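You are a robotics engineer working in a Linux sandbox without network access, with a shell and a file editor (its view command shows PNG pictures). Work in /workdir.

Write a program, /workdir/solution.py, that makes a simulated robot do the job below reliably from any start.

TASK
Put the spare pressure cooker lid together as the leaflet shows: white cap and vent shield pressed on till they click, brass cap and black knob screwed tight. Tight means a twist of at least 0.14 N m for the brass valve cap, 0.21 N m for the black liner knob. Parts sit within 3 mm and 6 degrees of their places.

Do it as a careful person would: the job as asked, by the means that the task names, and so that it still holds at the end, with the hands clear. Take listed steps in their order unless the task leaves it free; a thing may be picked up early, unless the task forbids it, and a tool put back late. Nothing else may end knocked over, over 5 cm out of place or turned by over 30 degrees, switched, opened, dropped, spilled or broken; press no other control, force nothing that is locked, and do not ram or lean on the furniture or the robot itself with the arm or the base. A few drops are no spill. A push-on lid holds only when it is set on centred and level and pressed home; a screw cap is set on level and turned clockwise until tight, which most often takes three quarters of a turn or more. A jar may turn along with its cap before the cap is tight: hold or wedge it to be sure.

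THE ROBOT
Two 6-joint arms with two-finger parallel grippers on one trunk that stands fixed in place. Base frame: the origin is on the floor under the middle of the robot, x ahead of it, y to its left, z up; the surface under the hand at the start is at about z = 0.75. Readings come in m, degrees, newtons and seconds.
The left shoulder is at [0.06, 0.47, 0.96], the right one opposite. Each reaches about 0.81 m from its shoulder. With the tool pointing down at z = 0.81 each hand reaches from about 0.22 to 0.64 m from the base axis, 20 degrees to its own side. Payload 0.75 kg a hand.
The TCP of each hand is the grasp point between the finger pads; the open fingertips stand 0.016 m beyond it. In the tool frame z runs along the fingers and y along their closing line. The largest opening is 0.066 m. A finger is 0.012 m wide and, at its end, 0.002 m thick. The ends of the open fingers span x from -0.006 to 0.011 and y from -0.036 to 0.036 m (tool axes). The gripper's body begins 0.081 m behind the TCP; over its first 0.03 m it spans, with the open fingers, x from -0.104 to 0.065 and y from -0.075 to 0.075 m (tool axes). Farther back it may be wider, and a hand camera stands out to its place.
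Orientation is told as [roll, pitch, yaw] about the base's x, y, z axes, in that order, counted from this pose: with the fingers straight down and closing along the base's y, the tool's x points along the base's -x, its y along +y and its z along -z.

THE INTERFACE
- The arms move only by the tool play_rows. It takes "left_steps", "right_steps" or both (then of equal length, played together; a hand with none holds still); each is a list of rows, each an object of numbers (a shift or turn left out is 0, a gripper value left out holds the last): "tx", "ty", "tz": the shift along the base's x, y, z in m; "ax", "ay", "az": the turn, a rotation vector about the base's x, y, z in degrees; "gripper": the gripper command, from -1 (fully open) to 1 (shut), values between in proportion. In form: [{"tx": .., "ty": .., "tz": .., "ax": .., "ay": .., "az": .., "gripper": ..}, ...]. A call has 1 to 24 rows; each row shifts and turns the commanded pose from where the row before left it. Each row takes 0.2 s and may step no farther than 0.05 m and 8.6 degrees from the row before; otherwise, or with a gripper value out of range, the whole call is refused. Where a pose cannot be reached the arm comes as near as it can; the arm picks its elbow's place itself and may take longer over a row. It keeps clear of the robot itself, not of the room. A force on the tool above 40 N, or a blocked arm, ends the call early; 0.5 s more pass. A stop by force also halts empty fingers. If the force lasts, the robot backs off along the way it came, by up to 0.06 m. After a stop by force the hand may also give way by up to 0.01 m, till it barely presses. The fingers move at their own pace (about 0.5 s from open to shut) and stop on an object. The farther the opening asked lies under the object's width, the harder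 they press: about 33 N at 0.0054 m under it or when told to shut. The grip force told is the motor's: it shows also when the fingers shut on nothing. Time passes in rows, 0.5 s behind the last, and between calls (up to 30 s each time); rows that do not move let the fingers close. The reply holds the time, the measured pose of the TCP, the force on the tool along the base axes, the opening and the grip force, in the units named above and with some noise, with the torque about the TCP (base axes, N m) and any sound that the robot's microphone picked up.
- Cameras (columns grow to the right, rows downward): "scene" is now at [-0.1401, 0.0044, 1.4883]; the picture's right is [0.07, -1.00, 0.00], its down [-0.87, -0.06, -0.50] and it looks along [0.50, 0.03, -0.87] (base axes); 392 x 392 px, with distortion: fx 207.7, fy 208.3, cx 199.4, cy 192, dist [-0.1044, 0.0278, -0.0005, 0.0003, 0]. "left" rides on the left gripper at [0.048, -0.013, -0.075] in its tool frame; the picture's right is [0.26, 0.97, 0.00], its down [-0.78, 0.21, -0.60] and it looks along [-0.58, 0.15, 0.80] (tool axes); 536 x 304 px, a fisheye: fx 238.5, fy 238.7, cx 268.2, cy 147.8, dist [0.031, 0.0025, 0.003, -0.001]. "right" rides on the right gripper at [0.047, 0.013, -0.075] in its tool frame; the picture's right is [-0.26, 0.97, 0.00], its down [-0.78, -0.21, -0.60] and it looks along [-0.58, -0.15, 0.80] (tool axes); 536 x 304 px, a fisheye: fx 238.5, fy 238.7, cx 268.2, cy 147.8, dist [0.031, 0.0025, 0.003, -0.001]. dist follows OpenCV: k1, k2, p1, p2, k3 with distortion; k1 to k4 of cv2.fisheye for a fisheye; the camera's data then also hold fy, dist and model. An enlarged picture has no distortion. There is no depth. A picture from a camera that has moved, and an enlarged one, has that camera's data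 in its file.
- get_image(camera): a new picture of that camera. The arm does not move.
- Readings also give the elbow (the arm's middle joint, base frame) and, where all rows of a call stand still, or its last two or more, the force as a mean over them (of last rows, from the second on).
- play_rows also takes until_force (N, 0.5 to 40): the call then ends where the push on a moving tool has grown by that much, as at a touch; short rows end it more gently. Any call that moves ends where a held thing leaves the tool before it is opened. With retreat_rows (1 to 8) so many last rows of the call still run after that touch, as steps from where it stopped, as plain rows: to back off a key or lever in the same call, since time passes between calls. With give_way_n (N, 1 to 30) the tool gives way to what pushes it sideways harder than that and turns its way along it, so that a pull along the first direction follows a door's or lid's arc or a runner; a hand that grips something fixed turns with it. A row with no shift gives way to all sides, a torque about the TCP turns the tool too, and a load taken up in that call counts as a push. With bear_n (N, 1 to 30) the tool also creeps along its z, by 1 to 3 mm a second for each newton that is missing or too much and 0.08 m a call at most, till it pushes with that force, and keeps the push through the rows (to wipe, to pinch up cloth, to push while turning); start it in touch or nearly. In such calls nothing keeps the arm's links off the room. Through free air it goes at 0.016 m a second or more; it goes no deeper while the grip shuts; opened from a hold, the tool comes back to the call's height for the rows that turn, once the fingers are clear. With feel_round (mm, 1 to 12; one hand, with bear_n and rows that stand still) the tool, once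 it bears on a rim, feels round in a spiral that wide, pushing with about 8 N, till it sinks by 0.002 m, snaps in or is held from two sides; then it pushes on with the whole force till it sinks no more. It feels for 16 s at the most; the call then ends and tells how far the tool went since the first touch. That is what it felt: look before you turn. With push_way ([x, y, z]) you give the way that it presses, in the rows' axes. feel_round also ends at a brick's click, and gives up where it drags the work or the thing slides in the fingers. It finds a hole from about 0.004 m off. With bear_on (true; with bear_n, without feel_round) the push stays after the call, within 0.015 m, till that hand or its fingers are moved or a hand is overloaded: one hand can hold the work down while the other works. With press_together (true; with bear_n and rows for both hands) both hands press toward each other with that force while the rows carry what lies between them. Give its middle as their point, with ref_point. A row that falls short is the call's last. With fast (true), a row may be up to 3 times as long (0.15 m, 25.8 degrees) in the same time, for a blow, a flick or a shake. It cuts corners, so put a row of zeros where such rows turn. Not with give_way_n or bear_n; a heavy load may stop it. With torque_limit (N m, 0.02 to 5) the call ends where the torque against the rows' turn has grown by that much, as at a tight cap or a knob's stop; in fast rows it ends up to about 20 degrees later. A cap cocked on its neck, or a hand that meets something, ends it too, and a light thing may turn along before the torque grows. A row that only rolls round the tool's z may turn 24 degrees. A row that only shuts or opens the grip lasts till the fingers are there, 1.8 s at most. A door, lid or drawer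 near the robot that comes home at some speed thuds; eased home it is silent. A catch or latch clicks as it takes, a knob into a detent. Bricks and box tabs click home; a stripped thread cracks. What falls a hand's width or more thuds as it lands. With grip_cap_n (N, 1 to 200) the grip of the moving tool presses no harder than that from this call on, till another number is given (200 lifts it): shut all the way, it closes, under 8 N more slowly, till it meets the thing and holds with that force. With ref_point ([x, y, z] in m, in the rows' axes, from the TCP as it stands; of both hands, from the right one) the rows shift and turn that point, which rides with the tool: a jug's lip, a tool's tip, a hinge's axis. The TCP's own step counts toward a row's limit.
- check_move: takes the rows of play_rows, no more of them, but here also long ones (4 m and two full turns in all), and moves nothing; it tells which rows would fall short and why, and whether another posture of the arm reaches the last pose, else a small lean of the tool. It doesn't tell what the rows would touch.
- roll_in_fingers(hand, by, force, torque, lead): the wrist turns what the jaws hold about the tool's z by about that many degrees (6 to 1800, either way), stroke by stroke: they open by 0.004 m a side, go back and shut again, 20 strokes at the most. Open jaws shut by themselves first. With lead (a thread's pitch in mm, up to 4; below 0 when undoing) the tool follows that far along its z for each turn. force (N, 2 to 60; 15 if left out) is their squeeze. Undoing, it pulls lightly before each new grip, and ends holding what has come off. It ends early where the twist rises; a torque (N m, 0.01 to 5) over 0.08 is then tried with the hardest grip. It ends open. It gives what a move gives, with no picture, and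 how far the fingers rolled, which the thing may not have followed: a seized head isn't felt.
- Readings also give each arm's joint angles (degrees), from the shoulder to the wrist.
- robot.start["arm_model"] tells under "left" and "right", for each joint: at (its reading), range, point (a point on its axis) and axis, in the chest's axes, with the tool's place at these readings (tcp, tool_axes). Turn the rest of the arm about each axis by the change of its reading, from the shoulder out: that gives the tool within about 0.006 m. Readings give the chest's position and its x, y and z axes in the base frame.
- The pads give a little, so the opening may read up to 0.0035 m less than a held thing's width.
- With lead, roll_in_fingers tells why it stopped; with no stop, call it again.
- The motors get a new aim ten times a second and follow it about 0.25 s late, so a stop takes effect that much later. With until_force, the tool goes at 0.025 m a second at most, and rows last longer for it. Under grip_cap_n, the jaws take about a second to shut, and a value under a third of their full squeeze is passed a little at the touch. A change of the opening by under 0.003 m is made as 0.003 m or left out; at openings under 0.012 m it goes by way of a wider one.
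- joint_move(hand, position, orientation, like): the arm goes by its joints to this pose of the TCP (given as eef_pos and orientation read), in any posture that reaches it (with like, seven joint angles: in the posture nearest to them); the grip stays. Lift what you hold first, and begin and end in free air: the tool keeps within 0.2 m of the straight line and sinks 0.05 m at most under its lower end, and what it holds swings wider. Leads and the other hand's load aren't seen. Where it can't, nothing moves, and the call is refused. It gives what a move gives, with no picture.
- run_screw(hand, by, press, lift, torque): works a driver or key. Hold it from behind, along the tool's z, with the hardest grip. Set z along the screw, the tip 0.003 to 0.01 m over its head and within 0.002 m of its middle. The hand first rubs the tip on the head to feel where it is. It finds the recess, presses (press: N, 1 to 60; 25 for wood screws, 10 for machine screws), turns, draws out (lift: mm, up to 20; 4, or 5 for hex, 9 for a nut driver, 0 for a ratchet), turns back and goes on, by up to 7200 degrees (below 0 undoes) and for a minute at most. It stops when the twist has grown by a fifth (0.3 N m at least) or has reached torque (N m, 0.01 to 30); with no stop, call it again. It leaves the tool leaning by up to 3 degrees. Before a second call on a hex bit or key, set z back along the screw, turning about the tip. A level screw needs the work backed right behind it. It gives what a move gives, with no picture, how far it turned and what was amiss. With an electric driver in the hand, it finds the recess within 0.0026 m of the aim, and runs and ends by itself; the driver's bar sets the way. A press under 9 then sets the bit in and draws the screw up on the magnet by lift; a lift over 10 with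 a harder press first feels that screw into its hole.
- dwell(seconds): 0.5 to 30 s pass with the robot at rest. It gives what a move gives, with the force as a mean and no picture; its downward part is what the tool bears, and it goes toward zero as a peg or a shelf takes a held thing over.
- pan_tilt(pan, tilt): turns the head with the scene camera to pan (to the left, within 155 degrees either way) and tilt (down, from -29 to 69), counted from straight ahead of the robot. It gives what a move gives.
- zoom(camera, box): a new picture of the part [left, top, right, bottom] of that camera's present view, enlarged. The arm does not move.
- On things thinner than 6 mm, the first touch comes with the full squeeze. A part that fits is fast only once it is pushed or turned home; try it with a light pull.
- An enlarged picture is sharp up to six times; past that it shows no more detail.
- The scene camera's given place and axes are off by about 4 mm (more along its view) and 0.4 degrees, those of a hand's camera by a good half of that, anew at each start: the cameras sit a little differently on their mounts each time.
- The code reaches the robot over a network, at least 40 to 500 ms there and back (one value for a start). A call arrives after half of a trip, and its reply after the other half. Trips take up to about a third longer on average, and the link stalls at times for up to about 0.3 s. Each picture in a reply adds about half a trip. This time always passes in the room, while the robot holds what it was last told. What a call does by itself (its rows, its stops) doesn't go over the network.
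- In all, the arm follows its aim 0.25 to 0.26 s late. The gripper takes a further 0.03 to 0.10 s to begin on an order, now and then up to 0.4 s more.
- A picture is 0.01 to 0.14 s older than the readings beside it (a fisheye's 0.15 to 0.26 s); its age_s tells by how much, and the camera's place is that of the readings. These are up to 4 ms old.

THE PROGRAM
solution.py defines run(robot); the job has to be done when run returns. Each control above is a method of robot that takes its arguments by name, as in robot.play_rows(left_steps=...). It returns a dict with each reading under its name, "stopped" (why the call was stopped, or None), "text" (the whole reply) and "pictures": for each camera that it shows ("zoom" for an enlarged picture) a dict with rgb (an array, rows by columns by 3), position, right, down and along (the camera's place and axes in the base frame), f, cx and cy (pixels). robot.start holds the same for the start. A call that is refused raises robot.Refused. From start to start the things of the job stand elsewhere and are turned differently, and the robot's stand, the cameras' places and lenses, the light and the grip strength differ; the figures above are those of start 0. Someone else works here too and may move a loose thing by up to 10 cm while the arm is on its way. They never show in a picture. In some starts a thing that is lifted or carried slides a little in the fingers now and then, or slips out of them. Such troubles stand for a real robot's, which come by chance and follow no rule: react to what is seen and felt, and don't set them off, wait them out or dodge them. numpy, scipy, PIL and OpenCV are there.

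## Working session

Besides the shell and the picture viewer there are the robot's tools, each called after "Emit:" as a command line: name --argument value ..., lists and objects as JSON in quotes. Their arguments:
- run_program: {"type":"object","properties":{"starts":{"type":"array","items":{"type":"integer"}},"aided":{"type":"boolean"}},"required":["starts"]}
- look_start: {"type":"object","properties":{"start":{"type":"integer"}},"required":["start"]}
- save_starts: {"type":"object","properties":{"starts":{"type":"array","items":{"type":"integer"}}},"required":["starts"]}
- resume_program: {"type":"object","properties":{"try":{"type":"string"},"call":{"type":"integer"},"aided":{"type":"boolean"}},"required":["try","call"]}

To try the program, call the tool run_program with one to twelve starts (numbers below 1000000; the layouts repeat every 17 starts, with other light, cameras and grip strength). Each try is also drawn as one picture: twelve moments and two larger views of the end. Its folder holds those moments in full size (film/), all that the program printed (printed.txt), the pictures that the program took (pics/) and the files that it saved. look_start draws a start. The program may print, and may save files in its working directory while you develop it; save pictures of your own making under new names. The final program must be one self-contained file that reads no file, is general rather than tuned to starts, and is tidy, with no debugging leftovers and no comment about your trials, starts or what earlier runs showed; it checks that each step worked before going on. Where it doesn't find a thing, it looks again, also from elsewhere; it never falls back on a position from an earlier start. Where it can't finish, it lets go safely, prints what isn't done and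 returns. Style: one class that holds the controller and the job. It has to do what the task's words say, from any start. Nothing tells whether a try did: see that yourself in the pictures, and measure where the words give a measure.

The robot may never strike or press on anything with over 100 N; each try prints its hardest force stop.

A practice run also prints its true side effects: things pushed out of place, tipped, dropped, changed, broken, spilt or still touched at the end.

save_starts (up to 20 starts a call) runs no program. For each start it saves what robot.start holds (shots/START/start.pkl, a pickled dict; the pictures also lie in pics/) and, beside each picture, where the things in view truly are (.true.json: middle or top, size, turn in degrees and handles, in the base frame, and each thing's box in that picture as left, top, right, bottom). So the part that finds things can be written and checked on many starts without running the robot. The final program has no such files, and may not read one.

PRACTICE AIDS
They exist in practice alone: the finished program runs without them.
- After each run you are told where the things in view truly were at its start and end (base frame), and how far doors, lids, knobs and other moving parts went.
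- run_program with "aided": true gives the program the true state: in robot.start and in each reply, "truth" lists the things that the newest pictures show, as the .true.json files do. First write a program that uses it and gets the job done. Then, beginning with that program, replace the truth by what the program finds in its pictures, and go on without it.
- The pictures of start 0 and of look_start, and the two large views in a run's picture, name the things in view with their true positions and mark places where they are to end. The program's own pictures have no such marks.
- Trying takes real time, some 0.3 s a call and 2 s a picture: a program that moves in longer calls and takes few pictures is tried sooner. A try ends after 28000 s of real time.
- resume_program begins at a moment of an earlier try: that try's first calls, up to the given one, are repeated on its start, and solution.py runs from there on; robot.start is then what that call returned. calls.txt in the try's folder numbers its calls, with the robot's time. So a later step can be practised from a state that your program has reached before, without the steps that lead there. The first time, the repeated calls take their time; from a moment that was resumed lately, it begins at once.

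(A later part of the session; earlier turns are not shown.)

```bash
cd /workdir; cat src/c_world.py src/c_zplan.py
```

```text
# The gripper, in its tool frame; a finger's y is counted outward from its pad.

FULL_OPENING = 65.9
PAD = np.array([2.8, 0.0, 12.0])
FINGER_TIP = np.array([[7.8, 0, 16], [7.8, 1.6, 16], [-2.2, 0, 16], [-2.2, 1.6, 16]])
FINGER_ROOT = np.array([[17.2, 4.3, -32], [17.2, 23.3, -32], [-18.3, 4.3, -32], [-18.3, 23.3, -32]])
FINGER_CARRIER = np.array([[x, y, z] for x in (-20, 27) for y in (-2, 30) for z in (-45, -60)], float)
GRIPPER_BODY = np.array([[x, y, z] for z, half, count in ((-81, 75, 11), (-145, 30, 3))
                         for x in np.linspace(-104, 65, 13) for y in np.linspace(-half, half, count)])


def both_fingers(points, opening):
    return [(points + (0, opening / 2, 0)) * (1, side, 1) for side in (1, -1)]


def finger_edges(opening):
    """Points and tangents along the edges that outline the fingertips for the hand's camera."""
    share = np.linspace(0.12, 0.88, 14)[:, None]
    lines = [(FINGER_TIP[0], FINGER_TIP[2] - FINGER_TIP[0])]
    lines += [(FINGER_TIP[k], 0.3 * (FINGER_ROOT[k] - FINGER_TIP[k])) for k in (1, 2)]
    points = np.vstack([start + share * way for start, way in lines])
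    tangents = np.vstack([unit(way) + 0 * share for _, way in lines])
    return np.vstack(both_fingers(points, opening)), np.vstack(both_fingers(tangents, 0))


def finger_cloud(opening, shares):
    """Points on cuts through both fingers, at shares of the way from tip to root."""
    cuts = [FINGER_TIP + share * (FINGER_ROOT - FINGER_TIP) for share in shares]
    points = np.vstack([np.linspace(cut[k], cut[k + 2], 4) for cut in cuts for k in (0, 1)])
    return np.vstack(both_fingers(points, opening))


def fingertips(opening):
    return finger_cloud(opening, (0, 0.1, 0.2, 0.32, 0.45))


def behind_fingertips(opening):
    return np.vstack([finger_cloud(opening, (0.6, 0.8, 1)), *both_fingers(FINGER_CARRIER, opening), GRIPPER_BODY])


# The things of the job. The lid's frame lies in the middle of its floor, a part's in the middle of its underside.

TABLE, BOARD_TOP, LID_FLOOR = 750.0, 762.0, 796.0
BOARD_HALF = np.array([170.0, 420.0, 0.0])
BOARD_CORNERS = BOARD_HALF * [(1, 1, 0), (-1, 1, 0), (-1, -1, 0), (1, -1, 0)]
BOARD_SOCKETS = [body([(0, 0, 0), (9.5, 0, 0), (9.5, 12, 0), (0, 12, 0)], (-123, y, 0)) for y in (-165, 165)]
VALVE_SEAT, FLOAT_SEAT, VENT_PIPE = np.array([[-52, 0, 0], [30, -46, 0], [32, 44, 0]], float)
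LID_BULK = [body([(0, -8, 0), (107, -8, 0), (107, 0, 0), (0, 0, 0)]),
            body([(112, -8, 0), (117, -8, 0), (117, 13, 0), (112, 13, 0)])]
LID_FITTINGS = [
    body([(0, 0, 0), (12, 0, WALL), (12, 10, RIM), (3.95, 10, WALL), (3.95, 36.3, BROW), (3.15, 37.1, RIM), (0, 37.1, 0)]),
    body([(5.25, 0, 0), (9, 0, WALL), (9, 14, RIM), (6.25, 14, RIM), (5.25, 13, 0)], VALVE_SEAT),
    body([(4.1, 0, 0), (9, 0, WALL), (9, 14, RIM), (5.1, 14, RIM), (4.1, 13, 0)], FLOAT_SEAT),
    body([(1.75, 0, 0), (8.5, 0, WALL), (8.5, 14, BROW), (7.05, 16, RIM), (1.75, 16, RIM)], VENT_PIPE)]
LID_WALLS = [body([(89.3, 0, 0), (92.25, 0, 0), (92.25, 8.5, RIM), (89.3, 8.5, RIM)]),
             body([(107.4, -5, 0), (112, -5, 0), (112, 13, RIM), (107.4, 13, RIM)])]


def thing(name, colour, shape, holes=(), **more):
    """A thing with the points of its hull and of its skin; T is where it was last seen."""
    hull, skin = surface(shape, None), surface(shape, 0.8)
    for r, at in holes:
        skin = skin[norm((skin - at)[:, :2], axis=1) > r - 0.1]
    return SimpleNamespace(name=name, colour=colour, shape=shape, hull=hull, skin=skin, T=None,
                           radius=hull[:, 0].max(), height=hull[:, 2].max(), middle=UP * hull[:, 2].max() / 2, **more)


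LID = thing('lid', 'grey', LID_FITTINGS + LID_WALLS)
LID_SKIN = surface(LID.shape + LID_BULK, 0.8)


def part(name, colour, profile, place, entry, grip, width, holes=(), clear=0.0, rest=0.0, fixing=None, pitch=0.0, torque=0.0):
    """A part goes to a place in the lid's frame and is gripped at a point of its own, where it has a width.

    Over its place, it is clear of everything at one height, enters its seat at the next, and is set down at the last.
    """
    shape = [body(profile)] + [body([(r, 0, 0), (r + 0.3, 0, 0), (r + 0.3, 3, 0), (r, 3, RIM)], at) for r, at in holes]
    return thing(name, colour, shape, holes, place=np.array(place, float), clear=max(clear, entry), entry=entry, rest=rest,
                 grip=np.array(grip, float), width=width, keyed=bool(holes), large=profile[1][0] > 50, fixing=fixing,
                 pitch=pitch, torque=torque, turned=0.0, fastened=False, fitted=False, leads=[], failed_grasps=[])


def leaflet_parts():
    return [
        part('red float', 'red',
             [(0, 0, 0), (4, 0, WALL | BROW), (4, 10.2, 0), (6.2, 10.2, WALL | BROW), (6.2, 22.4, BROW), (5.1, 24, RIM),
              (0, 24, 0)],
             FLOAT_SEAT + 3.3 * UP, 10.7, (0, 0, 18.5), 12.4),
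        part('white cap', 'grey',
             [(7.6, 0, RIM), (10.25, 0, RIM | WALL), (10.25, 13, RIM), (8, 15, RIM), (0, 15, 0), (0, 11, 0), (6.5, 11, 0),
              (6.5, 1, RIM)],
             FLOAT_SEAT + 19.5 * UP, 8, (0, 0, 7.8), 20.5, rest=1.5, fixing='press'),
        part('plunger', 'brass',
             [(0, 0, 0), (3.6, 0, RIM), (5, 1.7, WALL | BROW), (5, 25, RIM), (4.05, 26, RIM), (0, 26, 0)],
             VALVE_SEAT + 2 * UP, 12, (0, 0, 21.5), 10),
        part('brass cap', 'brass',
             [(10, 0, RIM), (13.5, 0, RIM | WALL), (13.5, 27, RIM), (7, 28.5, BROW), (0, 29, 0), (0, 24, 0), (9.4, 24, 0),
              (9.4, 1, 0)],
             VALVE_SEAT + 6 * UP, 8, (0, 0, 17), 27, clear=22, rest=4.5, fixing='screw', pitch=1.5, torque=0.14),
        part('vent shield', 'grey',
             [(10, 0, RIM), (13, 0, RIM | WALL), (13, 22, RIM), (10, 25, RIM), (0, 25, 0), (0, 16, 0), (9, 16, 0), (9, 1, RIM)],
             VENT_PIPE + 2.5 * UP, 13.5, (0, 0, 14), 26, rest=1.5, fixing='press'),
        part('sealing ring', 'blue',
             [(93.9, 0, RIM), (104.2, 0, RIM | WALL), (104.2, 17.5, RIM), (102.2, 20, RIM), (95, 20, RIM), (93.9, 16.1, RIM)],
             (0, 0, 2), 11, (0, 99, 15), 10.3, rest=3),
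        part('liner plate', 'grey',
             [(4.2, 0, 0), (84.6, 0, 0), (84.6, 3, RIM), (13.1, 3, WALL), (13.1, 18, RIM), (4.2, 18, RIM)],
             (0, 0, 10), 27, (0, 0, 11.5), 26.2, holes=[(14.8, VALVE_SEAT), (11.8, FLOAT_SEAT), (14.3, VENT_PIPE)]),
        part('black knob', 'black',
             [(4.9, 0, RIM), (16, 0, RIM | WALL), (16, 17, RIM), (12, 21, RIM), (0, 21, 0), (0, 15, 0), (4.3, 15, 0),
              (4.3, 1, 0)],
             (0, 0, 28), 9.6, (0, 0, 10.5), 32, rest=7, fixing='screw', pitch=1.25, torque=0.21)]


def board_edges():
    """Points and tangents along the board's top, and along the foot of its near side."""
    share = np.linspace(0.03, 0.97, 50)[:, None]
    lines = list(zip(BOARD_CORNERS, np.roll(BOARD_CORNERS, -1, 0) - BOARD_CORNERS))
    lines.append((lines[1][0] + (TABLE - BOARD_TOP) * UP, lines[1][1]))
    return np.vstack([start + share * way for start, way in lines]), np.vstack([unit(way) + 0 * share for _, way in lines])


def laid(thing, R, where, level):
    """The pose of a thing that rests on a level with its middle over a point."""
    middle = np.r_[where[:2], level - ((thing.hull - thing.middle) @ R[2]).min()]
    return pose(R, middle - R @ thing.middle)


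def attitudes(leans, headings):
    return [turn(2, heading) @ turn(1, angle * DEG) for angle in leans
            for heading in np.arange(headings if angle % 180 else 1) * 2 * np.pi / headings]


# Telling things apart

def colours(rgb):
    """Masks of the pixels of each colour."""
    r, g, b = np.moveaxis(rgb.astype(np.float32) + 4, -1, 0)
    masks = {'red': r > 2 * g, 'blue': (b > 1.45 * r) & (b > 1.05 * g), 'green': (g > 1.13 * r) & (g > 1.08 * b)}
    masks['brass'] = (b < 0.56 * g) & (r > 0.75 * g) & ~masks['red']
    masks['grey'] = masks['black'] = ~np.any(list(masks.values()), 0)
    return masks


def pixels_at(view, pixels):
    return view.rgb[tuple(pixels[shown(view, pixels)].astype(int).T[::-1])]


def tint(view, points):
    """The gains that make the colour at some points grey."""
    rgb = pixels_at(view, project(view, points)).astype(float) + 1
    return np.median(rgb.mean(1, keepdims=True) / rgb, axis=0) if len(rgb) else np.ones(3)


def colour_match(view, thing, T):
    """From 0 to 1, how well the colour inside the outline of a thing, and round it, suits the thing."""
    inside = project(view, apply(T, thing.skin[::len(thing.skin) // 500 + 1]))
    around = inside.mean(0) + unit(inside - inside.mean(0)) * 0.65 * np.ptp(inside, axis=0).max()
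    inside, around = pixels_at(view, inside), pixels_at(view, around)
    if min(len(inside), len(around)) < 20:
        return 0.0
    share = {colour: mask.mean() for colour, mask in colours(inside).items()}
    match = min(share[thing.colour] / 0.35, 1)
    if thing.colour in ('black', 'grey'):
        brightness = np.percentile(inside.mean(1), 80) / (np.median(around.mean(1)) + 1)
        match *= np.clip((1.4 - brightness) / 0.4 if thing.colour == 'black' else (brightness - 0.3) / 0.3, 0, 1)
        match *= np.clip(1.4 - 4 * (share['red'] + share['brass'] + share['blue']), 0, 1)
    return match


def rated(views, thing, T, spread, prior=None, windows=(5, 3, 2, 2)):
    """The fit of a thing, its score lowered where its colour is wrong or little of it shows."""
    fit = align(views, thing.shape, T, spread, thing.middle, prior, windows)
    fit.score *= colour_match(views[0], thing, fit.T) * min(fit.seen / 0.3, 1)
    return fit


def search(view, thing, starts, reach, spread, keep=4):
    """Slide a thing from each start by up to reach millimetres and fit the likeliest; the best fit comes first."""
    size = scale(view, apply(starts[0], thing.middle))
    coarse = shrunk(view, (90 if thing.radius > 50 else 36) / norm([thing.radius, thing.height / 2]) / size)
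    radius = int(reach * size * coarse.f / view.f) + 2
    slid = [slid_level(coarse, thing.shape, T, thing.middle, radius) for T in starts]
    slid = sorted(slid, key=lambda s: -s[0])[:3 * keep]
    slid = sorted(slid, key=lambda s: -s[0] * colour_match(coarse, thing, s[1]))[:keep]
    fits = [rated([coarse], thing, T, spread, windows=(4, 2.5, 2)) for _, T in slid]
    fine = shrunk(view, 5 / size)
    if fine.f > coarse.f:
        fits = [rated([fine], thing, fit.T, spread, T, (4, 2.5, 2)) for fit, (_, T) in zip(fits, slid)]
    return sorted(fits, key=lambda fit: -fit.score)


def spring_side(view, plunger, T):
    """Above zero where the fine dashes of the plunger's spring lie on the half that a pose takes for the upper one."""
    eye = apply(inv(T), view.T[:3, 3])
    a, z = np.meshgrid(np.arctan2(eye[1], eye[0]) + np.linspace(-0.9, 0.9, 60), np.arange(2.5, 23.55, 0.1))
    pixels = project(view, apply(T, np.dstack([plunger.radius * np.cos(a), plunger.radius * np.sin(a), z])))
    wall = sample(view.smooth, pixels)
    fine = cv2.GaussianBlur(wall, (0, 0), 1.5) - cv2.GaussianBlur(wall, (0, 0), 1.5, sigmaY=6)
    fine = (norm(fine, axis=2) * shown(view, pixels)) ** 2
    return np.log((fine[z > 14].mean() + 0.01) / (fine[z < 11].mean() + 0.01))


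def blobs(view, size):
    """Pixels round which edges run in all directions, as round a small thing, with their strength."""
    shows = (view.hidden == 0)[..., None]
    length = norm(np.dstack([view.gx, view.gy]), axis=2, keepdims=True)
    gx, gy = (g * shows * np.sqrt(length / (length + 6)) / (length + 1) for g in (view.gx, view.gy))
    xx, xy, yy = (cv2.GaussianBlur((a * b).sum(2), (0, 0), size) for a, b in ((gx, gx), (gx, gy), (gy, gy)))
    roundness = (xx + yy) / 2 - np.hypot((xx - yy) / 2, xy)
    peaks = (roundness == cv2.dilate(roundness, np.ones((int(2 * size),) * 2))) & (roundness > 0.08)
    return np.argwhere(peaks)[:, ::-1].astype(float), roundness[peaks]


# A map of heights, with a cell for each square millimetre

MAP_CORNER, MAP_SIZE = np.array([-100, -950]), (1200, 1900)


def cells(points):
    index = np.clip((points[..., :2] - MAP_CORNER + 0.5).astype(int), 0, np.array(MAP_SIZE) - 1)
    return index[..., 0], index[..., 1]


def workstation(board):
    """Heights of the table and the board, the leaflet behind it, the tray beside it and the robot's own base."""
    grid = np.dstack([*np.indices(MAP_SIZE), np.zeros(MAP_SIZE)]) + np.r_[MAP_CORNER, 0]
    x, y, _ = np.moveaxis(apply(inv(board), grid), -1, 0)
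    heights = np.where((np.abs(x) < BOARD_HALF[0]) & (np.abs(y) < BOARD_HALF[1]), BOARD_TOP, TABLE)
    heights = np.where((x > 182) & (np.abs(y) < 230), np.minimum(TABLE + 1.6 * (x - 182), 1010), heights)
    heights[(y > 545) | (grid[..., 0] < 190)] = 835
    return heaped(heights.astype(np.float32), apply(board, surface(BOARD_SOCKETS, 0.8)))


def heaped(heights, points):
    heights = heights.copy()
    np.maximum.at(heights, cells(points), points[:, 2].astype(np.float32))
    return heights


def widened(heights, margin):
    """Heights spread sideways by a margin, in the shape of an octagon."""
    heights = cv2.dilate(heights, np.ones((2 * int(0.42 * margin + 0.5) + 1,) * 2, np.uint8))
    return cv2.dilate(heights, cv2.getStructuringElement(cv2.MORPH_CROSS, (3, 3)), iterations=int(0.58 * margin + 0.5))


def headroom(heights, T, points):
    """How far the lowest of some points stays above the map, for each pose."""
    points = apply(T, points)
    return (points[..., 2] - heights[cells(points)]).min(-1)


LEANINGS = np.array(attitudes((0, 3, 7, 11, 15, 19, 24, 30), 16))


def at_rest(heights, thing, where):
    """The lowest pose in which a wide, flat thing can lie on a map with its middle over a point."""
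    poses = pose(LEANINGS, np.r_[where[:2], 0] - LEANINGS @ thing.middle)
    rises = -headroom(heights, poses, thing.skin[::53])
    return shift(z=rises.min()) @ poses[rises.argmin()]


# Choosing grasps

SPINS = np.arange(48) * 7.5 * DEG
LEAST_GAP = 2.8


def freedom(q):
    """How far, at the least, postures are from a joint's limit, the stretched arm and the straight wrist."""
    low, high = np.array([-150, -60, 33, -140, 20, -160]) * DEG, np.array([150, 65, 140, 140, 118, 160]) * DEG
    return np.minimum(q - low, high - q).min(-1)


def awkwardness(hand, tools):
    """The cost of the postures for tool poses; infinite where the hand cannot be there and a little above."""
    q = joints(hand, tools)
    room = np.minimum(freedom(q), freedom(joints(hand, shift(z=30) @ tools)))
    cost = 1.5 * np.clip(1 - room / (30 * DEG), 0, 1) ** 2 + 0.06 * (q[..., 3] ** 2 + q[..., 5] ** 2)
    return np.where(room > 1 * DEG, cost, np.inf)


def crampedness(maps, tools, opening):
    """The cost of tool poses for coming close to things; infinite where the gripper would touch."""
    tips, rest = fingertips(opening), behind_fingertips(opening)
    room = headroom(maps[9], tools, rest)
    cost = 0.5 * (headroom(maps[4], tools, tips) < 0.5) + np.clip(1 - room / 25, 0, 1)
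    return np.where((headroom(maps[1], tools, tips) > 0.5) & (room > 3), cost, np.inf)


def holding_costs(maps, part, hand, tools):
    """The cost of tool poses at which a hand is to grip a part or let it go."""
    return awkwardness(hand, tools) + crampedness(maps, tools, part.width + 2 * LEAST_GAP)


def grasps(part):
    """The pitches of the kinds of grasp, and the tool's poses in the part's frame by kind and by spin."""
    pitch = (np.arange(-50, 51, 5) if part.large else np.arange(-140, 141, 5)) * DEG
    R = tool_axes(0, pitch)
    if part.grip[1]:
        R, pitch = np.vstack([R, tool_axes(np.pi, pitch)]), np.r_[pitch, pitch]
    sin, cos = np.abs(np.sin(pitch)), np.abs(np.cos(pitch))
    # A thin part that lies flat is taken with the very tips, and one that stands on its head further from that end.
    short = np.maximum(4 * sin + 5 * cos + 1.4 - part.width / 2, 0) / np.maximum(sin, 0.6) * (sin > 0.6) * (not part.large)
    lower = max(part.grip[2] + 8 - part.height, 0) * (np.abs(pitch) > 100 * DEG)
    at = part.grip - lower[:, None] * UP - R @ PAD - short[:, None] * R[:, :, 2]
    return pitch, pose(turn(2, SPINS)) @ pose(R, at)[:, None]


def grasp_costs(maps, part, T):
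    """The cost of each grasp of a part at a pose, by hand, kind and spin."""
    tools = T @ grasps(part)[1]
    costs = np.full((2,) + tools.shape[:2], np.inf)
    sloping = np.abs(tools[..., 2, 1])
    usable = (tools[..., 2, 2] < -0.45) & (sloping < 0.4)
    for cost, hand in zip(costs, HANDS):
        cost[usable] = awkwardness(hand, tools[usable]) + 20 * sloping[usable] ** 2
    usable = np.isfinite(costs).any(0)
    if usable.any():
        costs[:, usable] += crampedness(maps, tools[usable], part.width + 2 * LEAST_GAP)
    return costs


def widest_opening(maps, part, tool):
    for gap in (8, 6, 4):
        if headroom(maps[4], tool, fingertips(part.width + 2 * gap)) > 0:
            return part.width + 2 * gap
    return part.width + 2 * LEAST_GAP


def backed_off(tool, distance):
    """The tool drawn back, midway between straight up and along its fingers."""
    return pose(p=unit(UP - tool[:3, 2]) * distance) @ tool


def squared_up(part, T):
    """The pose spun about the part's own axis till its x points down, and put exactly on the level it is near."""
    if not part.large and 10 * DEG < lean(T) < 170 * DEG:
        T = T @ pose(turn(2, np.arctan2(-T[2, 1], -T[2, 0])))
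    gaps = apply(T, part.hull)[:, 2].min() - np.array([TABLE, BOARD_TOP, LID_FLOOR])
    gap = gaps[np.abs(gaps).argmin()]
    return shift(z=-gap * (abs(gap) < 5)) @ T


def spun(T, axis, angles):
    """A pose turned anticlockwise about the z axis of another."""
    return axis @ pose(turn(2, angles)) @ inv(axis) @ T
```

```bash
cd /workdir; cat src/d_arm.py
```

```text
JOINT_STIFFNESS = np.array([43.0, 265.0, 227.0, 10.4, 37.0, 10.4])   # N m per radian
TRAVEL_ROOM = 20.0
STROKE = 118 * DEG
SNUG, WRIST_FRICTION = 0.12, 0.12   # N m
PARKED = {'left': np.array([20, -12, 95, 0, 85, 0]) * DEG, 'right': np.array([-20, -12, 95, 0, 85, 0]) * DEG}


def gravity_levers(hand, q):
    """For each joint, the lever in metres with which the weight of the hand turns it onward."""
    return -jacobian(hand, q, (0, 0, -110))[2] / 1000


def droop(hand, q):
    """How far each joint comes to rest beyond its aim under gravity."""
    return (np.array([0, 0.12, 0.25, 0, 0, 0]) + np.array([0, 2.15, 0.6, 2, 1.2, 0]) * gravity_levers(hand, q)) * DEG


def play(load):
    """How far each joint stays short of its aim by friction, given how far its load bends it."""
    return np.array([0.11, 0.08, 0.25, 0, 0, 0]) * DEG + np.array([0, 0.6, 0, 0, 0, 0]) * np.abs(load)


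def box_round(picture, points, least, most):
    """The square box of a distorted picture that holds points of its camera's frame."""
    slope = norm(points[:, :2], axis=1, keepdims=True) / np.maximum(points[:, 2:], 1)
    if picture.get('model') == 'fisheye':
        radius = np.arctan(slope) * (1 + picture['dist'][0] * np.arctan(slope) ** 2)
    else:
        radius = slope * (1 + picture['dist'][0] * slope ** 2 + picture['dist'][1] * slope ** 4)
    pixels = np.array([picture['cx'], picture['cy']]) + picture['f'] * radius * unit(points[:, :2])
    limit = np.array(picture['rgb'].shape[1::-1])
    low, high = np.clip(pixels.min(0), 0, limit), np.clip(pixels.max(0), 0, limit)
    size = int(np.clip((high - low).max(), least, min(most, limit.min())))
    corner = np.clip((low + high - size) / 2, 0, limit - size).astype(int)
    return [int(corner[0]), int(corner[1]), int(corner[0]) + size, int(corner[1]) + size]


def ball(centre, radius):
    return centre + radius * unit(np.array([(x, y, z) for x in (-1, 0, 1) for y in (-1, 0, 1) for z in (-1, 0, 1)]))


class LidAssembler:
    """Drives the two soft arms by what their cameras see and puts the lid together."""

    def __init__(self, robot):
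        self.robot = robot
        self.readings = dict(robot.start)
        self.lenses = dict(robot.start['pictures'])
        self.gains = dict.fromkeys(self.lenses, np.ones(3))
        self.clicked = False
        self.arms = {}
        for hand in HANDS:
            given = inv(self.read_pose(hand)) @ camera_pose(self.lenses[hand])
            self.arms[hand] = SimpleNamespace(
                aim=None, way=np.ones(6), bias=np.zeros((2, 6)), errors=np.zeros(9), given_mount=given, mount=given)
        self.scene_fix = np.eye(4)
        self.board = self.lid = self.lid_home = None
        self.lid_lost = False
        self.bad_stages = []
        self.parts = leaflet_parts()
        self.held = None
        self.bare_heights = np.full(MAP_SIZE, 850, np.float32)
        self.maps = {30: self.bare_heights}

    # Readings

    def call(self, control, **arguments):
        reply = getattr(self.robot, control)(**arguments)
        self.readings.update(reply)
        heard = ' '.join(line for line in reply['text'].lower().splitlines() if 'heard' in line)
        self.clicked |= 'snap' in heard or 'click' in heard
        return reply

    def read_pose(self, hand):
        R = Rotation.from_euler('xyz', self.readings[hand + '_orientation'], degrees=True).as_matrix()
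        return pose(R @ FINGERS_DOWN, 1000 * np.array(self.readings[hand + '_eef_pos']))

    def read_joints(self, hand):
        return joints(hand, self.read_pose(hand))

    def opening(self, hand):
        return 1000 * self.readings[hand + '_width']

    def reading_error(self, hand, q, errors=None):
        """What the joints truly stand beyond their readings: a fixed part and one that grows with their load."""
        errors = self.arms[hand].errors if errors is None else errors
        return errors[:6] + np.r_[0, errors[6:8], errors[8], errors[8], 0] * gravity_levers(hand, q)

    def true_pose(self, hand, q=None, errors=None):
        q = self.read_joints(hand) if q is None else q
        return forward(hand, q + self.reading_error(hand, q, errors))[0]

    def joints_for(self, hand, T):
        q = joints(hand, T)
        return q - self.reading_error(hand, q - self.reading_error(hand, q))

    # Motion

    def anchor(self, hand):
        """Set the commanded pose anew, so that it is known exactly; the hand is in free air."""
        arm, q = self.arms[hand], self.read_joints(hand)
        arm.aim = q - droop(hand, q)
        T = forward(hand, arm.aim)[0]
        angles = Rotation.from_matrix(T[:3, :3] @ FINGERS_DOWN).as_euler('xyz', degrees=True)
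        self.call('joint_move', hand=hand, position=list(T[:3, 3] / 1000), orientation=list(angles),
                  like=list(self.readings[hand + '_joint angles']))
        arm.bias[:] = 0

    def play(self, hand, aims, shake=True, **limits):
        """Send the joints through a list of aims; true if a torque limit ended it.

        A last small roll to and fro frees the wrist from friction.
        """
        arm, steps = self.arms[hand], []
        T = forward(hand, arm.aim)[0]
        for aim in aims + ([aims[-1] + np.eye(6)[5] * 2 * DEG, aims[-1]] if shake else []) + [aims[-1]]:
            before, T = T, forward(hand, aim)[0]
            step = difference(T, before)
            count = int(max(norm(step[:3]) / 45, norm(step[3:]) / (8 * DEG))) + 1
            steps += [np.r_[step[:3] / 1000, step[3:] / DEG] / count] * count
        rows = [dict(zip(('tx', 'ty', 'tz', 'ax', 'ay', 'az'), map(float, step))) for step in steps]
        for first in range(0, len(rows), 24):
            stopped = self.call('play_rows', **{hand + '_steps': rows[first:first + 24]}, **limits)['stopped']
            if stopped:
                arm.aim = self.read_joints(hand)
                if limits and 'torque' in stopped:
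                    return True
                raise RuntimeError(f'the {hand} arm was stopped: {stopped}')
        arm.aim = aims[-1]
        return False

    def aim_for(self, hand, q, force=(0, 0, 0), point=PAD):
        """The aim that brings the joints to q from the side they come from, pushing with a force in newtons."""
        arm = self.arms[hand]
        load = droop(hand, q) - jacobian(hand, q, point)[:3].T @ force / 1000 / JOINT_STIFFNESS
        return q - load + arm.way * play(load) + np.where(arm.way > 0, *arm.bias)

    def follow(self, hand, tools, push=0.0, **limits):
        """Go through a list of true poses, pushing down with a force in newtons."""
        arm, before, aims = self.arms[hand], self.read_joints(hand), []
        for q in (self.joints_for(hand, T) for T in tools):
            arm.way = np.where(np.abs(q - before) > 0.05 * DEG, np.sign(q - before), arm.way)
            aims.append(self.aim_for(hand, q, -push * UP))
            before = q
        return self.play(hand, aims, not push, **limits)

    def line(self, hand, T, pace=8.0):
        """Go straight to a true pose, by pace millimetres a row."""
        start = self.true_pose(hand)
        step = difference(T, start, PAD)
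        count = int(max(norm(step[:3]) / pace, norm(step[3:]) / (4 * DEG))) + 1
        self.follow(hand, [moved(start, step * (k + 1) / count, PAD) for k in range(count)])

    def travel(self, hand, goal):
        """Go to joint readings by a way on which the gripper and what it holds stay above everything."""
        cloud = [fingertips(self.opening(hand)), behind_fingertips(self.opening(hand))]
        if self.held and self.held.hand == hand:
            cloud.append(apply(inv(self.held.grasp), self.held.part.hull))
        start = self.read_joints(hand)
        count = int((np.abs(goal - start) / (np.array([3, 3.5, 4.5, 7, 7, 8]) * DEG)).max()) + 2
        tools = np.array([self.true_pose(hand, q) for q in np.linspace(start, goal, count)])
        rises = maximum_filter1d(np.maximum(TRAVEL_ROOM - headroom(self.maps[30], tools, np.vstack(cloud)), 0), 5)
        up, down = (np.linspace(0, rise, int(np.ceil(rise / 15)) + 1) for rise in rises[[0, -1]])
        path = [shift(z=z) @ tools[0] for z in up[1:]] + [shift(z=z) @ T for z, T in zip(rises, tools)]
        path += [shift(z=z) @ tools[-1] for z in np.r_[down, down[-1]][::-1]]
        self.follow(hand, path)

    def go(self, hand, T):
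        """Bring a hand to a true pose, with the other one out of its way."""
        self.park(HANDS[hand == 'left'])
        self.travel(hand, self.joints_for(hand, T))

    def nudge(self, hand, T, point=PAD, force=(0, 0, 0), learn=True):
        """One closed-loop step toward a true pose. Joints with play turn back only where it is worth it."""
        arm, q = self.arms[hand], self.read_joints(hand)
        weights = np.r_[1, 1, 0.6, np.full(3, 0.5 / DEG)]
        error = difference(T, self.true_pose(hand), point) * weights
        J = jacobian(hand, q + self.reading_error(hand, q), point) * weights[:, None]
        free = np.ones(6, bool)
        for _ in range(3):
            step = np.linalg.solve((J * free).T @ (J * free) + np.eye(6) * (0.1 / DEG) ** 2, (J * free).T @ error)
            free &= (step * arm.way > 0) | (np.abs(step) >= np.array([0.1, 0.2, 0.2, 0, 0, 0]) * DEG)
        step *= free
        arm.way = np.where(step != 0, np.sign(step), arm.way)
        self.play(hand, [self.aim_for(hand, q + step, force, point)])
        if learn:
            miss = 0.5 * (q + step - self.read_joints(hand))
            sides = np.array([arm.way > 0, arm.way < 0]) | (np.arange(6) > 2)
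            arm.bias = np.clip(arm.bias + sides * miss, -0.5 * DEG, 0.5 * DEG)
        return difference(T, self.true_pose(hand), point)

    def settle(self, hand, T, point=PAD, within=0.6):
        error = difference(T, self.true_pose(hand), point)
        for _ in range(8):
            if norm(error[:3] * (1, 1, 0.6)) < within and norm(error[3:]) < 1.5 * DEG:
                break
            error = self.nudge(hand, T, point)
        return error

    def fingers(self, hand, opening):
        self.call('play_rows', **{hand + '_steps': [{'gripper': float(np.clip(1 - 2 * opening / FULL_OPENING, -1, 1))}]})
        return self.opening(hand)

    def park(self, hand):
        if np.abs(self.read_joints(hand) - PARKED[hand]).max() > 5 * DEG:
            self.travel(hand, PARKED[hand])

    # Pictures

    def zoom(self, camera, T, points, least, most):
        """An enlarged, white-balanced picture of points from a camera at a pose; it carries the pose as it is read."""
        box = box_round(self.lenses[camera], apply(inv(T), points), least, most)
        picture = self.call('zoom', camera=camera, box=box)['pictures']['zoom']
        rgb = np.clip(picture['rgb'] * self.gains[camera], 0, 255).astype(np.uint8)
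        view = make_view(rgb, picture['f'], (picture['cx'], picture['cy']), camera_pose(picture))
        view.subject = points.mean(0)
        return view

    def hand_view(self, hand, points):
        """An enlarged picture of points from a hand's camera, with the fingers masked."""
        arm = self.arms[hand]
        view = self.zoom(hand, self.true_pose(hand) @ arm.mount, points, 90, 300)
        view.q = joints(hand, view.T @ inv(arm.given_mount))
        view.tool = self.true_pose(hand, view.q)
        view.T = view.tool @ arm.mount
        for piece in (np.vstack([FINGER_TIP, FINGER_ROOT]), np.vstack([FINGER_ROOT, FINGER_CARRIER])):
            for finger in both_fingers(piece, self.opening(hand)):
                hide(view, apply(view.tool, finger), 3)
        return view

    def scene_view(self, points, least=66, most=392):
        view = self.zoom('scene', self.scene_fix @ camera_pose(self.lenses['scene']), points, least, most)
        view.T = self.scene_fix @ view.T
        return view

    # Calibration

    def calibrate_mount(self, hand):
        """Find where the hand's camera truly sits from where it sees the open fingertips."""
        arm, edges = self.arms[hand], finger_edges(self.opening(hand))
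        view = self.hand_view(hand, apply(self.true_pose(hand), np.vstack([edges[0] + d for d in ball(0, 9)])))
        view.T, view.hidden = arm.mount, 0 * view.hidden
        look = unit(PAD - arm.mount[:3, 3])
        starts = [slid_round(view, edges, pose(p=look * depth), PAD, 45) for depth in np.arange(-12, 13, 1.5)]
        starts = [pose(p=apply(T, PAD) - PAD) for _, T in sorted(starts, key=lambda start: -start[0])[:3]]
        fit = max((align([view], edges, T, [6, 6, 6] + [0.1 * DEG] * 3, PAD) for T in starts), key=lambda f: f.score)
        if fit.score > 0.55:
            arm.mount = inv(fit.T) @ arm.mount
        return fit.score > 0.55

    def sighting_postures(self, hand, count):
        """Postures from which the hand sees the lid and which together tell most about the arm's errors."""
        random, mount = np.random.default_rng(0), self.arms[hand].mount
        bearing = np.arctan2(*(self.lid[:2, 3] - SHOULDER[hand][:2])[::-1])
        heading, tilt, roll, far = random.uniform((-2, -0.5, -0.5, 190), (2, 0.4, 0.5, 320), (20000, 4)).T
        R = tool_axes(bearing + heading, tilt) @ turn(0, roll)
        look = R @ mount[:3, :3] @ unit(np.array([0, -0.15, 1]))
        tools = pose(R, self.lid[:3, 3] - look * far[:, None] - R @ mount[:3, 3])
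        usable = np.flatnonzero((freedom(joints(hand, tools)) > 4 * DEG) & (look[:, 2] < -0.55))
        cloud = np.vstack([fingertips(FULL_OPENING), behind_fingertips(FULL_OPENING)])
        usable = usable[headroom(self.maps[30], tools[usable], cloud) > 45]
        found = []
        for k in sorted(usable, key=lambda k: max(look[k, 2], -0.7) + max(far[k], 270) / 600)[:600]:
            q = joints(hand, tools[k])
            J = jacobian(hand, q, apply(inv(tools[k]), self.lid[:3, 3])) / np.r_[np.ones(3), np.full(3, 0.5 * DEG)][:, None]
            found.append((q, np.c_[J, np.eye(6)[:, [0, 1, 5]]], look[k, 2]))
        chosen = [min(found, key=lambda f: f[2] + 0.2 * abs(f[0][5]))]
        while len(chosen) < count:
            known = sum(f[1].T @ f[1] for f in chosen) + np.eye(9) * 1e-3
            found = [f for f in found if norm(f[0] - chosen[-1][0]) > 30 * DEG] or found
            chosen.append(max(found, key=lambda f: np.linalg.slogdet(known + f[1].T @ f[1])[1]))
        route = [chosen.pop(0)[0]]
        while chosen:
            route.append(chosen.pop(int(np.argmin([norm(f[0] - route[-1]) for f in chosen])))[0])
        return route

    def lid_shape(self):
        return LID.shape + [b for part in self.parts if part.fitted for b in set_at(part.shape, part.place)]

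    def sight_lid(self, view, doubt):
        """The lid's pose as one picture shows it, given the angle by which the camera may be off."""
        shape, look = self.lid_shape(), self.lid[:3, 3] - view.T[:3, 3]
        small, spread = shrunk(view, 1.1 / scale(view, self.lid[:3, 3])), [30] * 3 + [5 * DEG] * 3
        grid = 2.5 * DEG * np.arange(-int(doubt / (2.5 * DEG)), int(doubt / (2.5 * DEG)) + 1)
        starts = [slid_round(small, shape, moved(self.lid, np.r_[look * far, unit(look) * roll]), (0, 0, 0),
                             int(2 * doubt * small.f) + 4) for roll in grid for far in grid]
        fits = [align([small], shape, T, spread, windows=(5, 3, 2)) for _, T in sorted(starts, key=lambda s: -s[0])[:3]]
        rough, fits = max(fits, key=lambda fit: fit.score).T, []
        for far in (0, -0.03, 0.03):   # the walls lie so close that one is easily taken for the next
            T = align([view], LID_FITTINGS, pose(p=look * far) @ rough, spread, windows=(5, 3, 2)).T
            for start in (T, pose(p=look * far) @ rough):
                fits.append(align([view], shape, start, spread, windows=(4, 3, 2, 2)))
        return max(fits, key=lambda fit: fit.score)

    def solve_calibration(self, sightings, first_guess):
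        """The joints' reading errors and the lid's place that explain all sightings of the lid."""
        usual = np.r_[np.zeros(6), 0.6, 0.8, 1.0] * DEG
        spread = np.r_[0.7, 0.7, 0.7, 2.5, 2.5, 3.5, 0.5, 0.8, 1.5] * DEG

        def lid_at(x):
            return pose(turn(2, x[20]), (x[18], x[19], LID_FLOOR))

        def misfit(x):
            errors = dict(zip(HANDS, (x[:9], x[9:18])))
            rows = [(errors[hand] - usual) / spread for hand in HANDS] + [(x[18:20] - first_guess[:2, 3]) / 6]
            for seen in sightings:
                off = difference(self.true_pose(seen.hand, seen.view.q, errors[seen.hand]) @ seen.T, lid_at(x))
                rows.append(off / np.r_[np.full(3, 0.8), np.full(3, 0.4 * DEG)] / (1 if seen.score > 0.48 else 4))
            return np.concatenate(rows)

        start = np.r_[self.arms['left'].errors, self.arms['right'].errors, self.lid[:2, 3], np.arctan2(self.lid[1, 0], self.lid[0, 0])]
        best = least_squares(misfit, start, loss='soft_l1', f_scale=2, x_scale=np.r_[spread, spread, 5, 5, DEG], max_nfev=15)
        self.arms['left'].errors, self.arms['right'].errors = best.x[:9], best.x[9:18]
        return lid_at(best.x)

    def calibrate(self):
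        """Let each hand look at the lid from several postures, to learn how its readings differ from the truth."""
        sightings, first_guess = [], self.lid
        for hand, side in zip(HANDS, (1, -1)):
            for y in (150, 50, 250):
                self.go(hand, pose(tool_axes(-side * 60 * DEG, 0), (260, side * y, 900)))
                self.gains[hand] = np.ones(3)
                if self.calibrate_mount(hand):
                    break
            views = []
            for q in self.sighting_postures(hand, 7):
                self.go(hand, forward(hand, q)[0])
                view = self.hand_view(hand, apply(self.lid, ball(0, 150) * (1, 1, 0.2)))
                fit = self.sight_lid(view, (7.5 if not views else 3 if len(views) < 3 else 2) * DEG)
                if fit.score > 0.3:
                    views.append(view)
                    sightings.append(SimpleNamespace(hand=hand, view=view, score=fit.score, T=inv(view.tool) @ fit.T))
                    self.lid = self.solve_calibration(sightings, first_guess)
            if len(views) < 4:
                raise RuntimeError(f'the {hand} hand could not make out the lid')
            for seen in sightings[-len(views):]:   # an early fit may have caught the wrong edges
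                tool = self.true_pose(hand, seen.view.q)
                seen.view.T = tool @ self.arms[hand].mount
                fit = align([seen.view], self.lid_shape(), self.lid, [30] * 3 + [5 * DEG] * 3, windows=(5, 3, 2, 2))
                if fit.score > seen.score:
                    seen.score, seen.T = fit.score, inv(tool) @ fit.T
            self.lid = self.solve_calibration(sightings, first_guess)
            floor = apply(self.lid, [(r * np.cos(a), r * np.sin(a), 0) for r in (25, 80) for a in range(44)])
            self.gains[hand] = np.median([tint(view, floor) for view in views], 0)
        self.scene_fix, self.lid_home = pose(p=self.lid[:3, 3] - first_guess[:3, 3]), self.lid[:3, 3]
```

```bash
cd /workdir; cat src/e_find.py
```

```text
    # Finding things

    def loose_parts(self):
        return [part for part in self.parts if not part.fitted]

    def level_at(self, point):
        """The height of what a small thing at this place would rest on."""
        x, y, _ = apply(inv(self.board), point)
        if norm(point[:2] - self.lid[:2, 3]) < 100:
            return LID_FLOOR
        return BOARD_TOP if abs(x) < BOARD_HALF[0] and abs(y) < BOARD_HALF[1] else TABLE

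    def find_board(self):
        field = np.array([[x, y, BOARD_TOP] for x in (200, 800) for y in (-720, 720)])
        self.gains['scene'] = tint(self.scene_view(field), [(x, y, TABLE) for x in (240, 280) for y in range(-300, 301, 20)])
        view = self.scene_view(field)
        green = cv2.morphologyEx(colours(view.rgb)['green'].astype(np.uint8), cv2.MORPH_OPEN, np.ones((2, 2)))
        _, labels, stats, _ = cv2.connectedComponentsWithStats(green)
        if len(stats) < 2:
            raise RuntimeError('the green board is not in sight')
        points = on_level(view, np.argwhere(labels == 1 + stats[1:, cv2.CC_STAT_AREA].argmax())[:, ::-1], BOARD_TOP)
        centre, sides, angle = cv2.minAreaRect(points[:, :2].astype(np.float32))
        yaw = wrap(2 * (angle * DEG + (sides[0] > sides[1]) * np.pi / 2)) / 2
        self.board = pose(turn(2, yaw), np.r_[centre, BOARD_TOP])
        view = self.overview()
        self.board = align([view], board_edges(), self.board, [20, 20, 0.01, 1e-4, 1e-4, 3 * DEG], windows=(8, 5, 3)).T
        return view

    def find_large(self, overview, thing, starts, reach, tilt):
        """Slide a large thing from each start and fit it in a closer picture; the list of fits has one or none."""
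        slid = [slid_level(overview, thing.shape, T, thing.middle, int(reach * scale(overview, T[:3, 3]))) for T in starts]
        slid = sorted(slid, key=lambda s: -s[0])[:40]
        fits, yaws = [], SPINS if len(thing.shape) > 1 else [0]
        for _, T in sorted(slid, key=lambda s: -s[0] * colour_match(overview, thing, s[1])):
            if len(fits) < 5 and all(norm(T[:3, 3] - fit.T[:3, 3]) > 30 and fit.score < 0.45 for fit in fits):
                view = self.scene_view(apply(T, thing.hull * (1.3, 1.3, 1)))
                fits.append(search(view, thing, T @ pose(turn(2, yaws)), 20, [20, 20, 2, tilt, tilt, 10 * DEG])[0])
        best = max(fits, key=lambda fit: fit.score)
        return [best] * int(best.score > 0.25)

    def find_level(self, overview, thing, level):
        """Search the board for a large thing that lies level at a known height."""
        places = apply(self.board, [(x, y, 0) for x in (-120, 0, 120) for y in np.arange(-420, 421, 120)])
        fits = self.find_large(overview, thing, [laid(thing, np.eye(3), at, level) for at in places], 75, 0.1 * DEG)
        for fit in fits:
            hide(overview, apply(fit.T, thing.hull))
            fit.T = laid(thing, fit.T[:3, :3], fit.T[:3, 3], level)
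        return fits

    def find_fallen(self, overview, part):
        """Search all round for a large part, which may lean on something."""
        self.map_heights(without=part)
        places = apply(self.board, [(x, y, 0) for x in range(-300, 181, 30) for y in range(-540, 541, 30)])
        return self.find_large(overview, part, [at_rest(self.maps[1], part, at) for at in places], 18, 3 * DEG)

    def find_lid(self, overview):
        lid = SimpleNamespace(**{**vars(LID), 'shape': self.lid_shape()})
        fits = self.find_level(overview, lid, LID_FLOOR + LID.hull[:, 2].min())
        if not fits:
            raise RuntimeError('the lid is not in sight')
        self.lid, self.lid_lost = fits[0].T, False

    def overview(self):
        """A picture of the whole board, with the hands out of the way."""
        for hand in HANDS:
            self.park(hand)
        return self.scene_view(apply(self.board, BOARD_CORNERS * 1.2))

    def head_views(self):
        return [self.scene_view(apply(self.board, [(x, y, 0)]), 84) for x in (-220, 50) for y in (-420, -140, 140, 420)]

    def find_small(self, wanted, views):
        """Rate each small thing in some views as each wanted part, and keep the likeliest places as leads."""
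        spots = []
        for view in views:
            for b in BOARD_SOCKETS:
                hide(view, apply(self.board, surface([b], None)), 0)
            for b in self.lid_shape():
                if b.profile[:, 0].max() < 50:
                    hide(view, apply(self.lid, surface([b], None)), 1)
            for part in self.loose_parts():
                if part.T is not None and part.colour != 'blue':
                    hide(view, apply(part.T, part.hull), 0)
            for pixel, strength in zip(*blobs(view, 10 * scale(view, view.subject))):
                at = on_level(view, pixel, BOARD_TOP + 5)
                at = on_level(view, pixel, self.level_at(at) + 10)
                local = apply(inv(self.board), at)
                if in_picture(view, pixel, 15) and at[0] > 190 and local[0] < 165 and -620 < local[1] < 550:
                    spots.append((np.abs(pixel - len(view.rgb) / 2).max(), at, view))
        distinct = []
        for _, at, view in sorted(spots, key=lambda spot: spot[0]):
            if all(norm(at - other) > 12 for other, _ in distinct):
                distinct.append((at, view))
        for part in sorted(wanted, key=lambda part: (part.colour == 'grey', -part.radius)):
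            leads = []
            for at, view in distinct:
                starts = [laid(part, R, at, self.level_at(at)) for R in attitudes((0, 90, 180), 10)]
                leads.append((search(view, part, starts, 22, [10, 10, 1.5, 8 * DEG, 8 * DEG, 15 * DEG])[0], view))
            part.leads = [fit for fit, _ in sorted(leads, key=lambda lead: -lead[0].score) if fit.score > 0.1]
            for view in views if part.leads else ():
                hide(view, apply(part.leads[0].T, part.hull), 0)

    def place_of(self, part):
        return self.lid @ pose(p=part.place) if part.fitted else part.T

    def map_heights(self, without=None):
        """Draw the maps of heights anew, each widened by its margin, leaving out one part."""
        points = [apply(self.lid, LID_SKIN)] + [apply(squared_up(part, self.place_of(part)), part.skin)
                                                for part in self.parts if part is not without and part.T is not None]
        heights = heaped(self.bare_heights, np.vstack(points))
        self.maps = {margin: widened(heights, margin) for margin in (1, 4, 9)}
        self.maps[30] = np.maximum(widened(self.maps[9], 21), BOARD_TOP + 30)

    def look_at(self, point, back, others=()):
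        """Bring a hand's camera to see a point that far beyond its pads, from another side than in other views."""
        R = tool_axes(*np.meshgrid(SPINS[::2], np.arange(-10, 41, 10) * DEG)).reshape(-1, 3, 3)
        tools, costs = pose(R, point - R @ (PAD + back * UP)), []
        sight_line = np.linspace(PAD + back * UP, self.arms['left'].mount[:3, 3], 20)[4:]
        cloud = np.vstack([fingertips(FULL_OPENING), behind_fingertips(FULL_OPENING)])
        for hand in HANDS:
            eyes = unit(apply(tools, self.arms[hand].mount[:3, 3]) - point)
            costs.append(awkwardness(hand, tools) + 3 * (np.arccos(eyes[:, 2]) - 40 * DEG) ** 2
                         + 0.002 * norm(self.true_pose(hand)[:3, 3] - point)
                         + 5 * (headroom(self.maps[9], tools, sight_line) < 0)
                         + np.where(headroom(self.maps[30], tools, cloud) > 0, 0, 2)
                         + np.where(headroom(self.maps[9], tools, cloud) > 8, 0, np.inf)
                         + sum(4 * np.maximum(eyes @ unit(view.T[:3, 3] - point) - 0.6, 0) for view in others))
        if not np.isfinite(np.min(costs)):
            return self.look_at(point, back + 30, others) if back < 250 else None
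        side, k = np.unravel_index(np.argmin(costs), (2, len(tools)))
        self.go(HANDS[side], tools[k])
        return HANDS[side]

    def refit_board(self, view, part):
        """Shift the board to where a close picture of a small part shows its edge."""
        hide(view, apply(part.T, part.hull), 4)
        pixels = np.argwhere(view.hidden[::6, ::6] == 0)[:, ::-1] * 6
        pixels = pixels[norm(on_level(view, pixels, BOARD_TOP) - part.T[:3, 3], axis=1) < 55]
        green = colours(view.rgb[pixels[:, 1], pixels[:, 0]])['green']
        local = np.array([apply(inv(self.board), on_level(view, pixels, z))[:, :2] for z in (TABLE, BOARD_TOP)])
        step = min(((x, y) for x in range(-12, 13) for y in range(-12, 13)), key=lambda step: 4 * norm(step) + (
            (np.abs(local - step) < BOARD_HALF[:2]).all(2).any(0) != green).sum())
        if any(step):
            self.board = self.board @ shift(*step)
            self.bare_heights = workstation(self.board)

    def likely_poses(self, part, centre):
        """The ways in which a part may lie near a point."""
        if not part.large:
            levels = {self.level_at(at) for at in ball(centre, 18)}
            return [laid(part, R, centre, level) for level in levels
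                    for R in attitudes((0, 90, 180), 18) + attitudes((28, 152), 8)]
        self.map_heights(without=part)
        poses = [laid(part, np.eye(3), centre, self.level_at(centre))]
        for T in (at_rest(self.maps[1], part, at) for at in ball(centre, 15)[1::3]):
            if all(norm(T[:3, 2] - other[:3, 2]) > 0.04 or abs(T[2, 3] - other[2, 3]) > 4 for other in poses):
                poses.append(T)
        self.map_heights()
        return [T @ pose(turn(2, yaw)) for T in poses for yaw in (SPINS if part.keyed else [0])]

    def inspect(self, part, lead):
        """Look closely for a part near a pose, from more sides if it is unclear; true if it is there."""
        centre, views, found = apply(lead, part.middle), [], []
        while len(views) < 3:
            hand = self.look_at(centre, 110 if part.large else 55, views)
            if hand is None:
                return False
            view = self.hand_view(hand, ball(centre, part.radius + 32))
            views.append(view)
            tilt = 3 * DEG if part.large else 6 * DEG
            fits = search(view, part, self.likely_poses(part, centre), 22, [20, 20, 4, tilt, tilt, 10 * DEG], 6)
            fits += [rated([shrunk(view, 5 / scale(view, centre))], part, T, [4, 4, 3, tilt, tilt, 5 * DEG], windows=(9, 6, 4, 2, 2))
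                     for T in found]
            best = max(fits, key=lambda fit: fit.score)
            rival = max([fit.score for fit in fits if fit.T[:3, 2] @ best.T[:3, 2] < 0.9], default=0)
            if part.name == 'plunger':
                rival = max([fit.score for fit in fits if abs(fit.T[:3, 2] @ best.T[:3, 2]) < 0.9], default=0)
            agreed = any(abs(T[:3, 2] @ best.T[:3, 2]) > 0.95 if part.name == 'plunger' else T[:3, 2] @ best.T[:3, 2] > 0.95
                         for T in found)
            if best.score > (0.42 if agreed else max(0.58, rival + 0.08)):
                part.T = best.T
                if part.name == 'plunger' and spring_side(view, part, best.T) < 0:
                    part.T = best.T @ pose(turn(0, np.pi), 2 * part.middle)
                if not part.large:
                    self.refit_board(view, part)
                return True
            if best.score < 0.25:
                return False
            found.append(best.T)
            centre = apply(best.T, part.middle)
        return False

    def follow_leads(self, part, leads):
        """Inspect some poses in turn; true if the part is at one of them."""
        part.leads, tried = [], []
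        for lead in leads:
            if all(norm(apply(lead, part.middle) - other) > 20 for other in tried):
                tried.append(apply(lead, part.middle))
                self.map_heights()
                if self.inspect(part, lead):
                    return True
        part.T = None
        return False

    def sweep(self, part, start):
        """Search outward from a point with the hands' cameras; true if the part is found."""
        unseen = apply(self.board, [(x, y, 0) for x in range(-340, 161, 25) for y in range(-600, 551, 25)])
        for _ in range(24):
            at = unseen[norm(unseen - start, axis=1).argmin()]
            unseen = unseen[norm(unseen - at, axis=1) > (90 if part.large else 30)]
            if part.large:
                found = self.follow_leads(part, [laid(part, np.eye(3), at, self.level_at(at))])
            else:
                hand = self.look_at(at, 150)
                if hand:
                    view = self.hand_view(hand, ball(at, 170))
                    unseen = unseen[~shown(view, project(view, unseen))]
                    self.find_small([part], [view])
                found = self.follow_leads(part, [fit.T for fit in part.leads[:2] if fit.score > 0.3])
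            if found or not len(unseen):
                return found
        return False

    def locate(self, part, sweep=True):
        """Find a part with a hand's camera: where it was last seen, where the head finds a lead, or else anywhere."""
        last_seen = self.lid[:3, 3] if part.T is None else part.T[:3, 3]
        if self.follow_leads(part, [part.T] * (part.T is not None) + [fit.T for fit in part.leads[:3]]):
            return True
        for _ in range(2):
            overview = self.overview()
            if part.large:
                part.leads = self.find_fallen(overview, part)
            else:
                self.find_small([part], self.head_views())
            if self.follow_leads(part, [fit.T for fit in part.leads[:3]]):
                return True
        if sweep and not self.sweep(part, last_seen):
            raise RuntimeError(f'the {part.name} is not to be found')

    def survey(self, pan, tilt):
        """Find the board, the lid and all parts from a pose of the head, and calibrate the arms on the way."""
        for hand in HANDS:
            self.anchor(hand)
            self.park(hand)
        self.call('pan_tilt', pan=pan, tilt=tilt)
        self.lenses['scene'], self.scene_fix = self.call('get_image', camera='scene')['pictures']['scene'], np.eye(4)
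        overview = self.find_board()
        ring, plate = (part for part in self.parts if part.large)
        ring.leads = self.find_level(overview, ring, BOARD_TOP)
        self.find_lid(overview)
        plate.leads = self.find_level(overview, plate, BOARD_TOP)
        for part in self.parts:
            part.T = part.leads[0].T if part.large and part.leads else None
        small = [part for part in self.parts if not part.large]
        self.find_small(small, self.head_views())
        self.bare_heights = workstation(self.board)
        self.map_heights()
        self.calibrate()
        self.board = self.scene_fix @ self.board
        self.bare_heights = workstation(self.board)
        for part in self.parts:
            for fit in part.leads:
                fit.T = self.scene_fix @ fit.T
            part.T = part.leads[0].T if part.leads else None
        for part in sorted(small, key=lambda part: 0 if part.T is None else part.T[1, 3]):
            self.locate(part, sweep=False)
```

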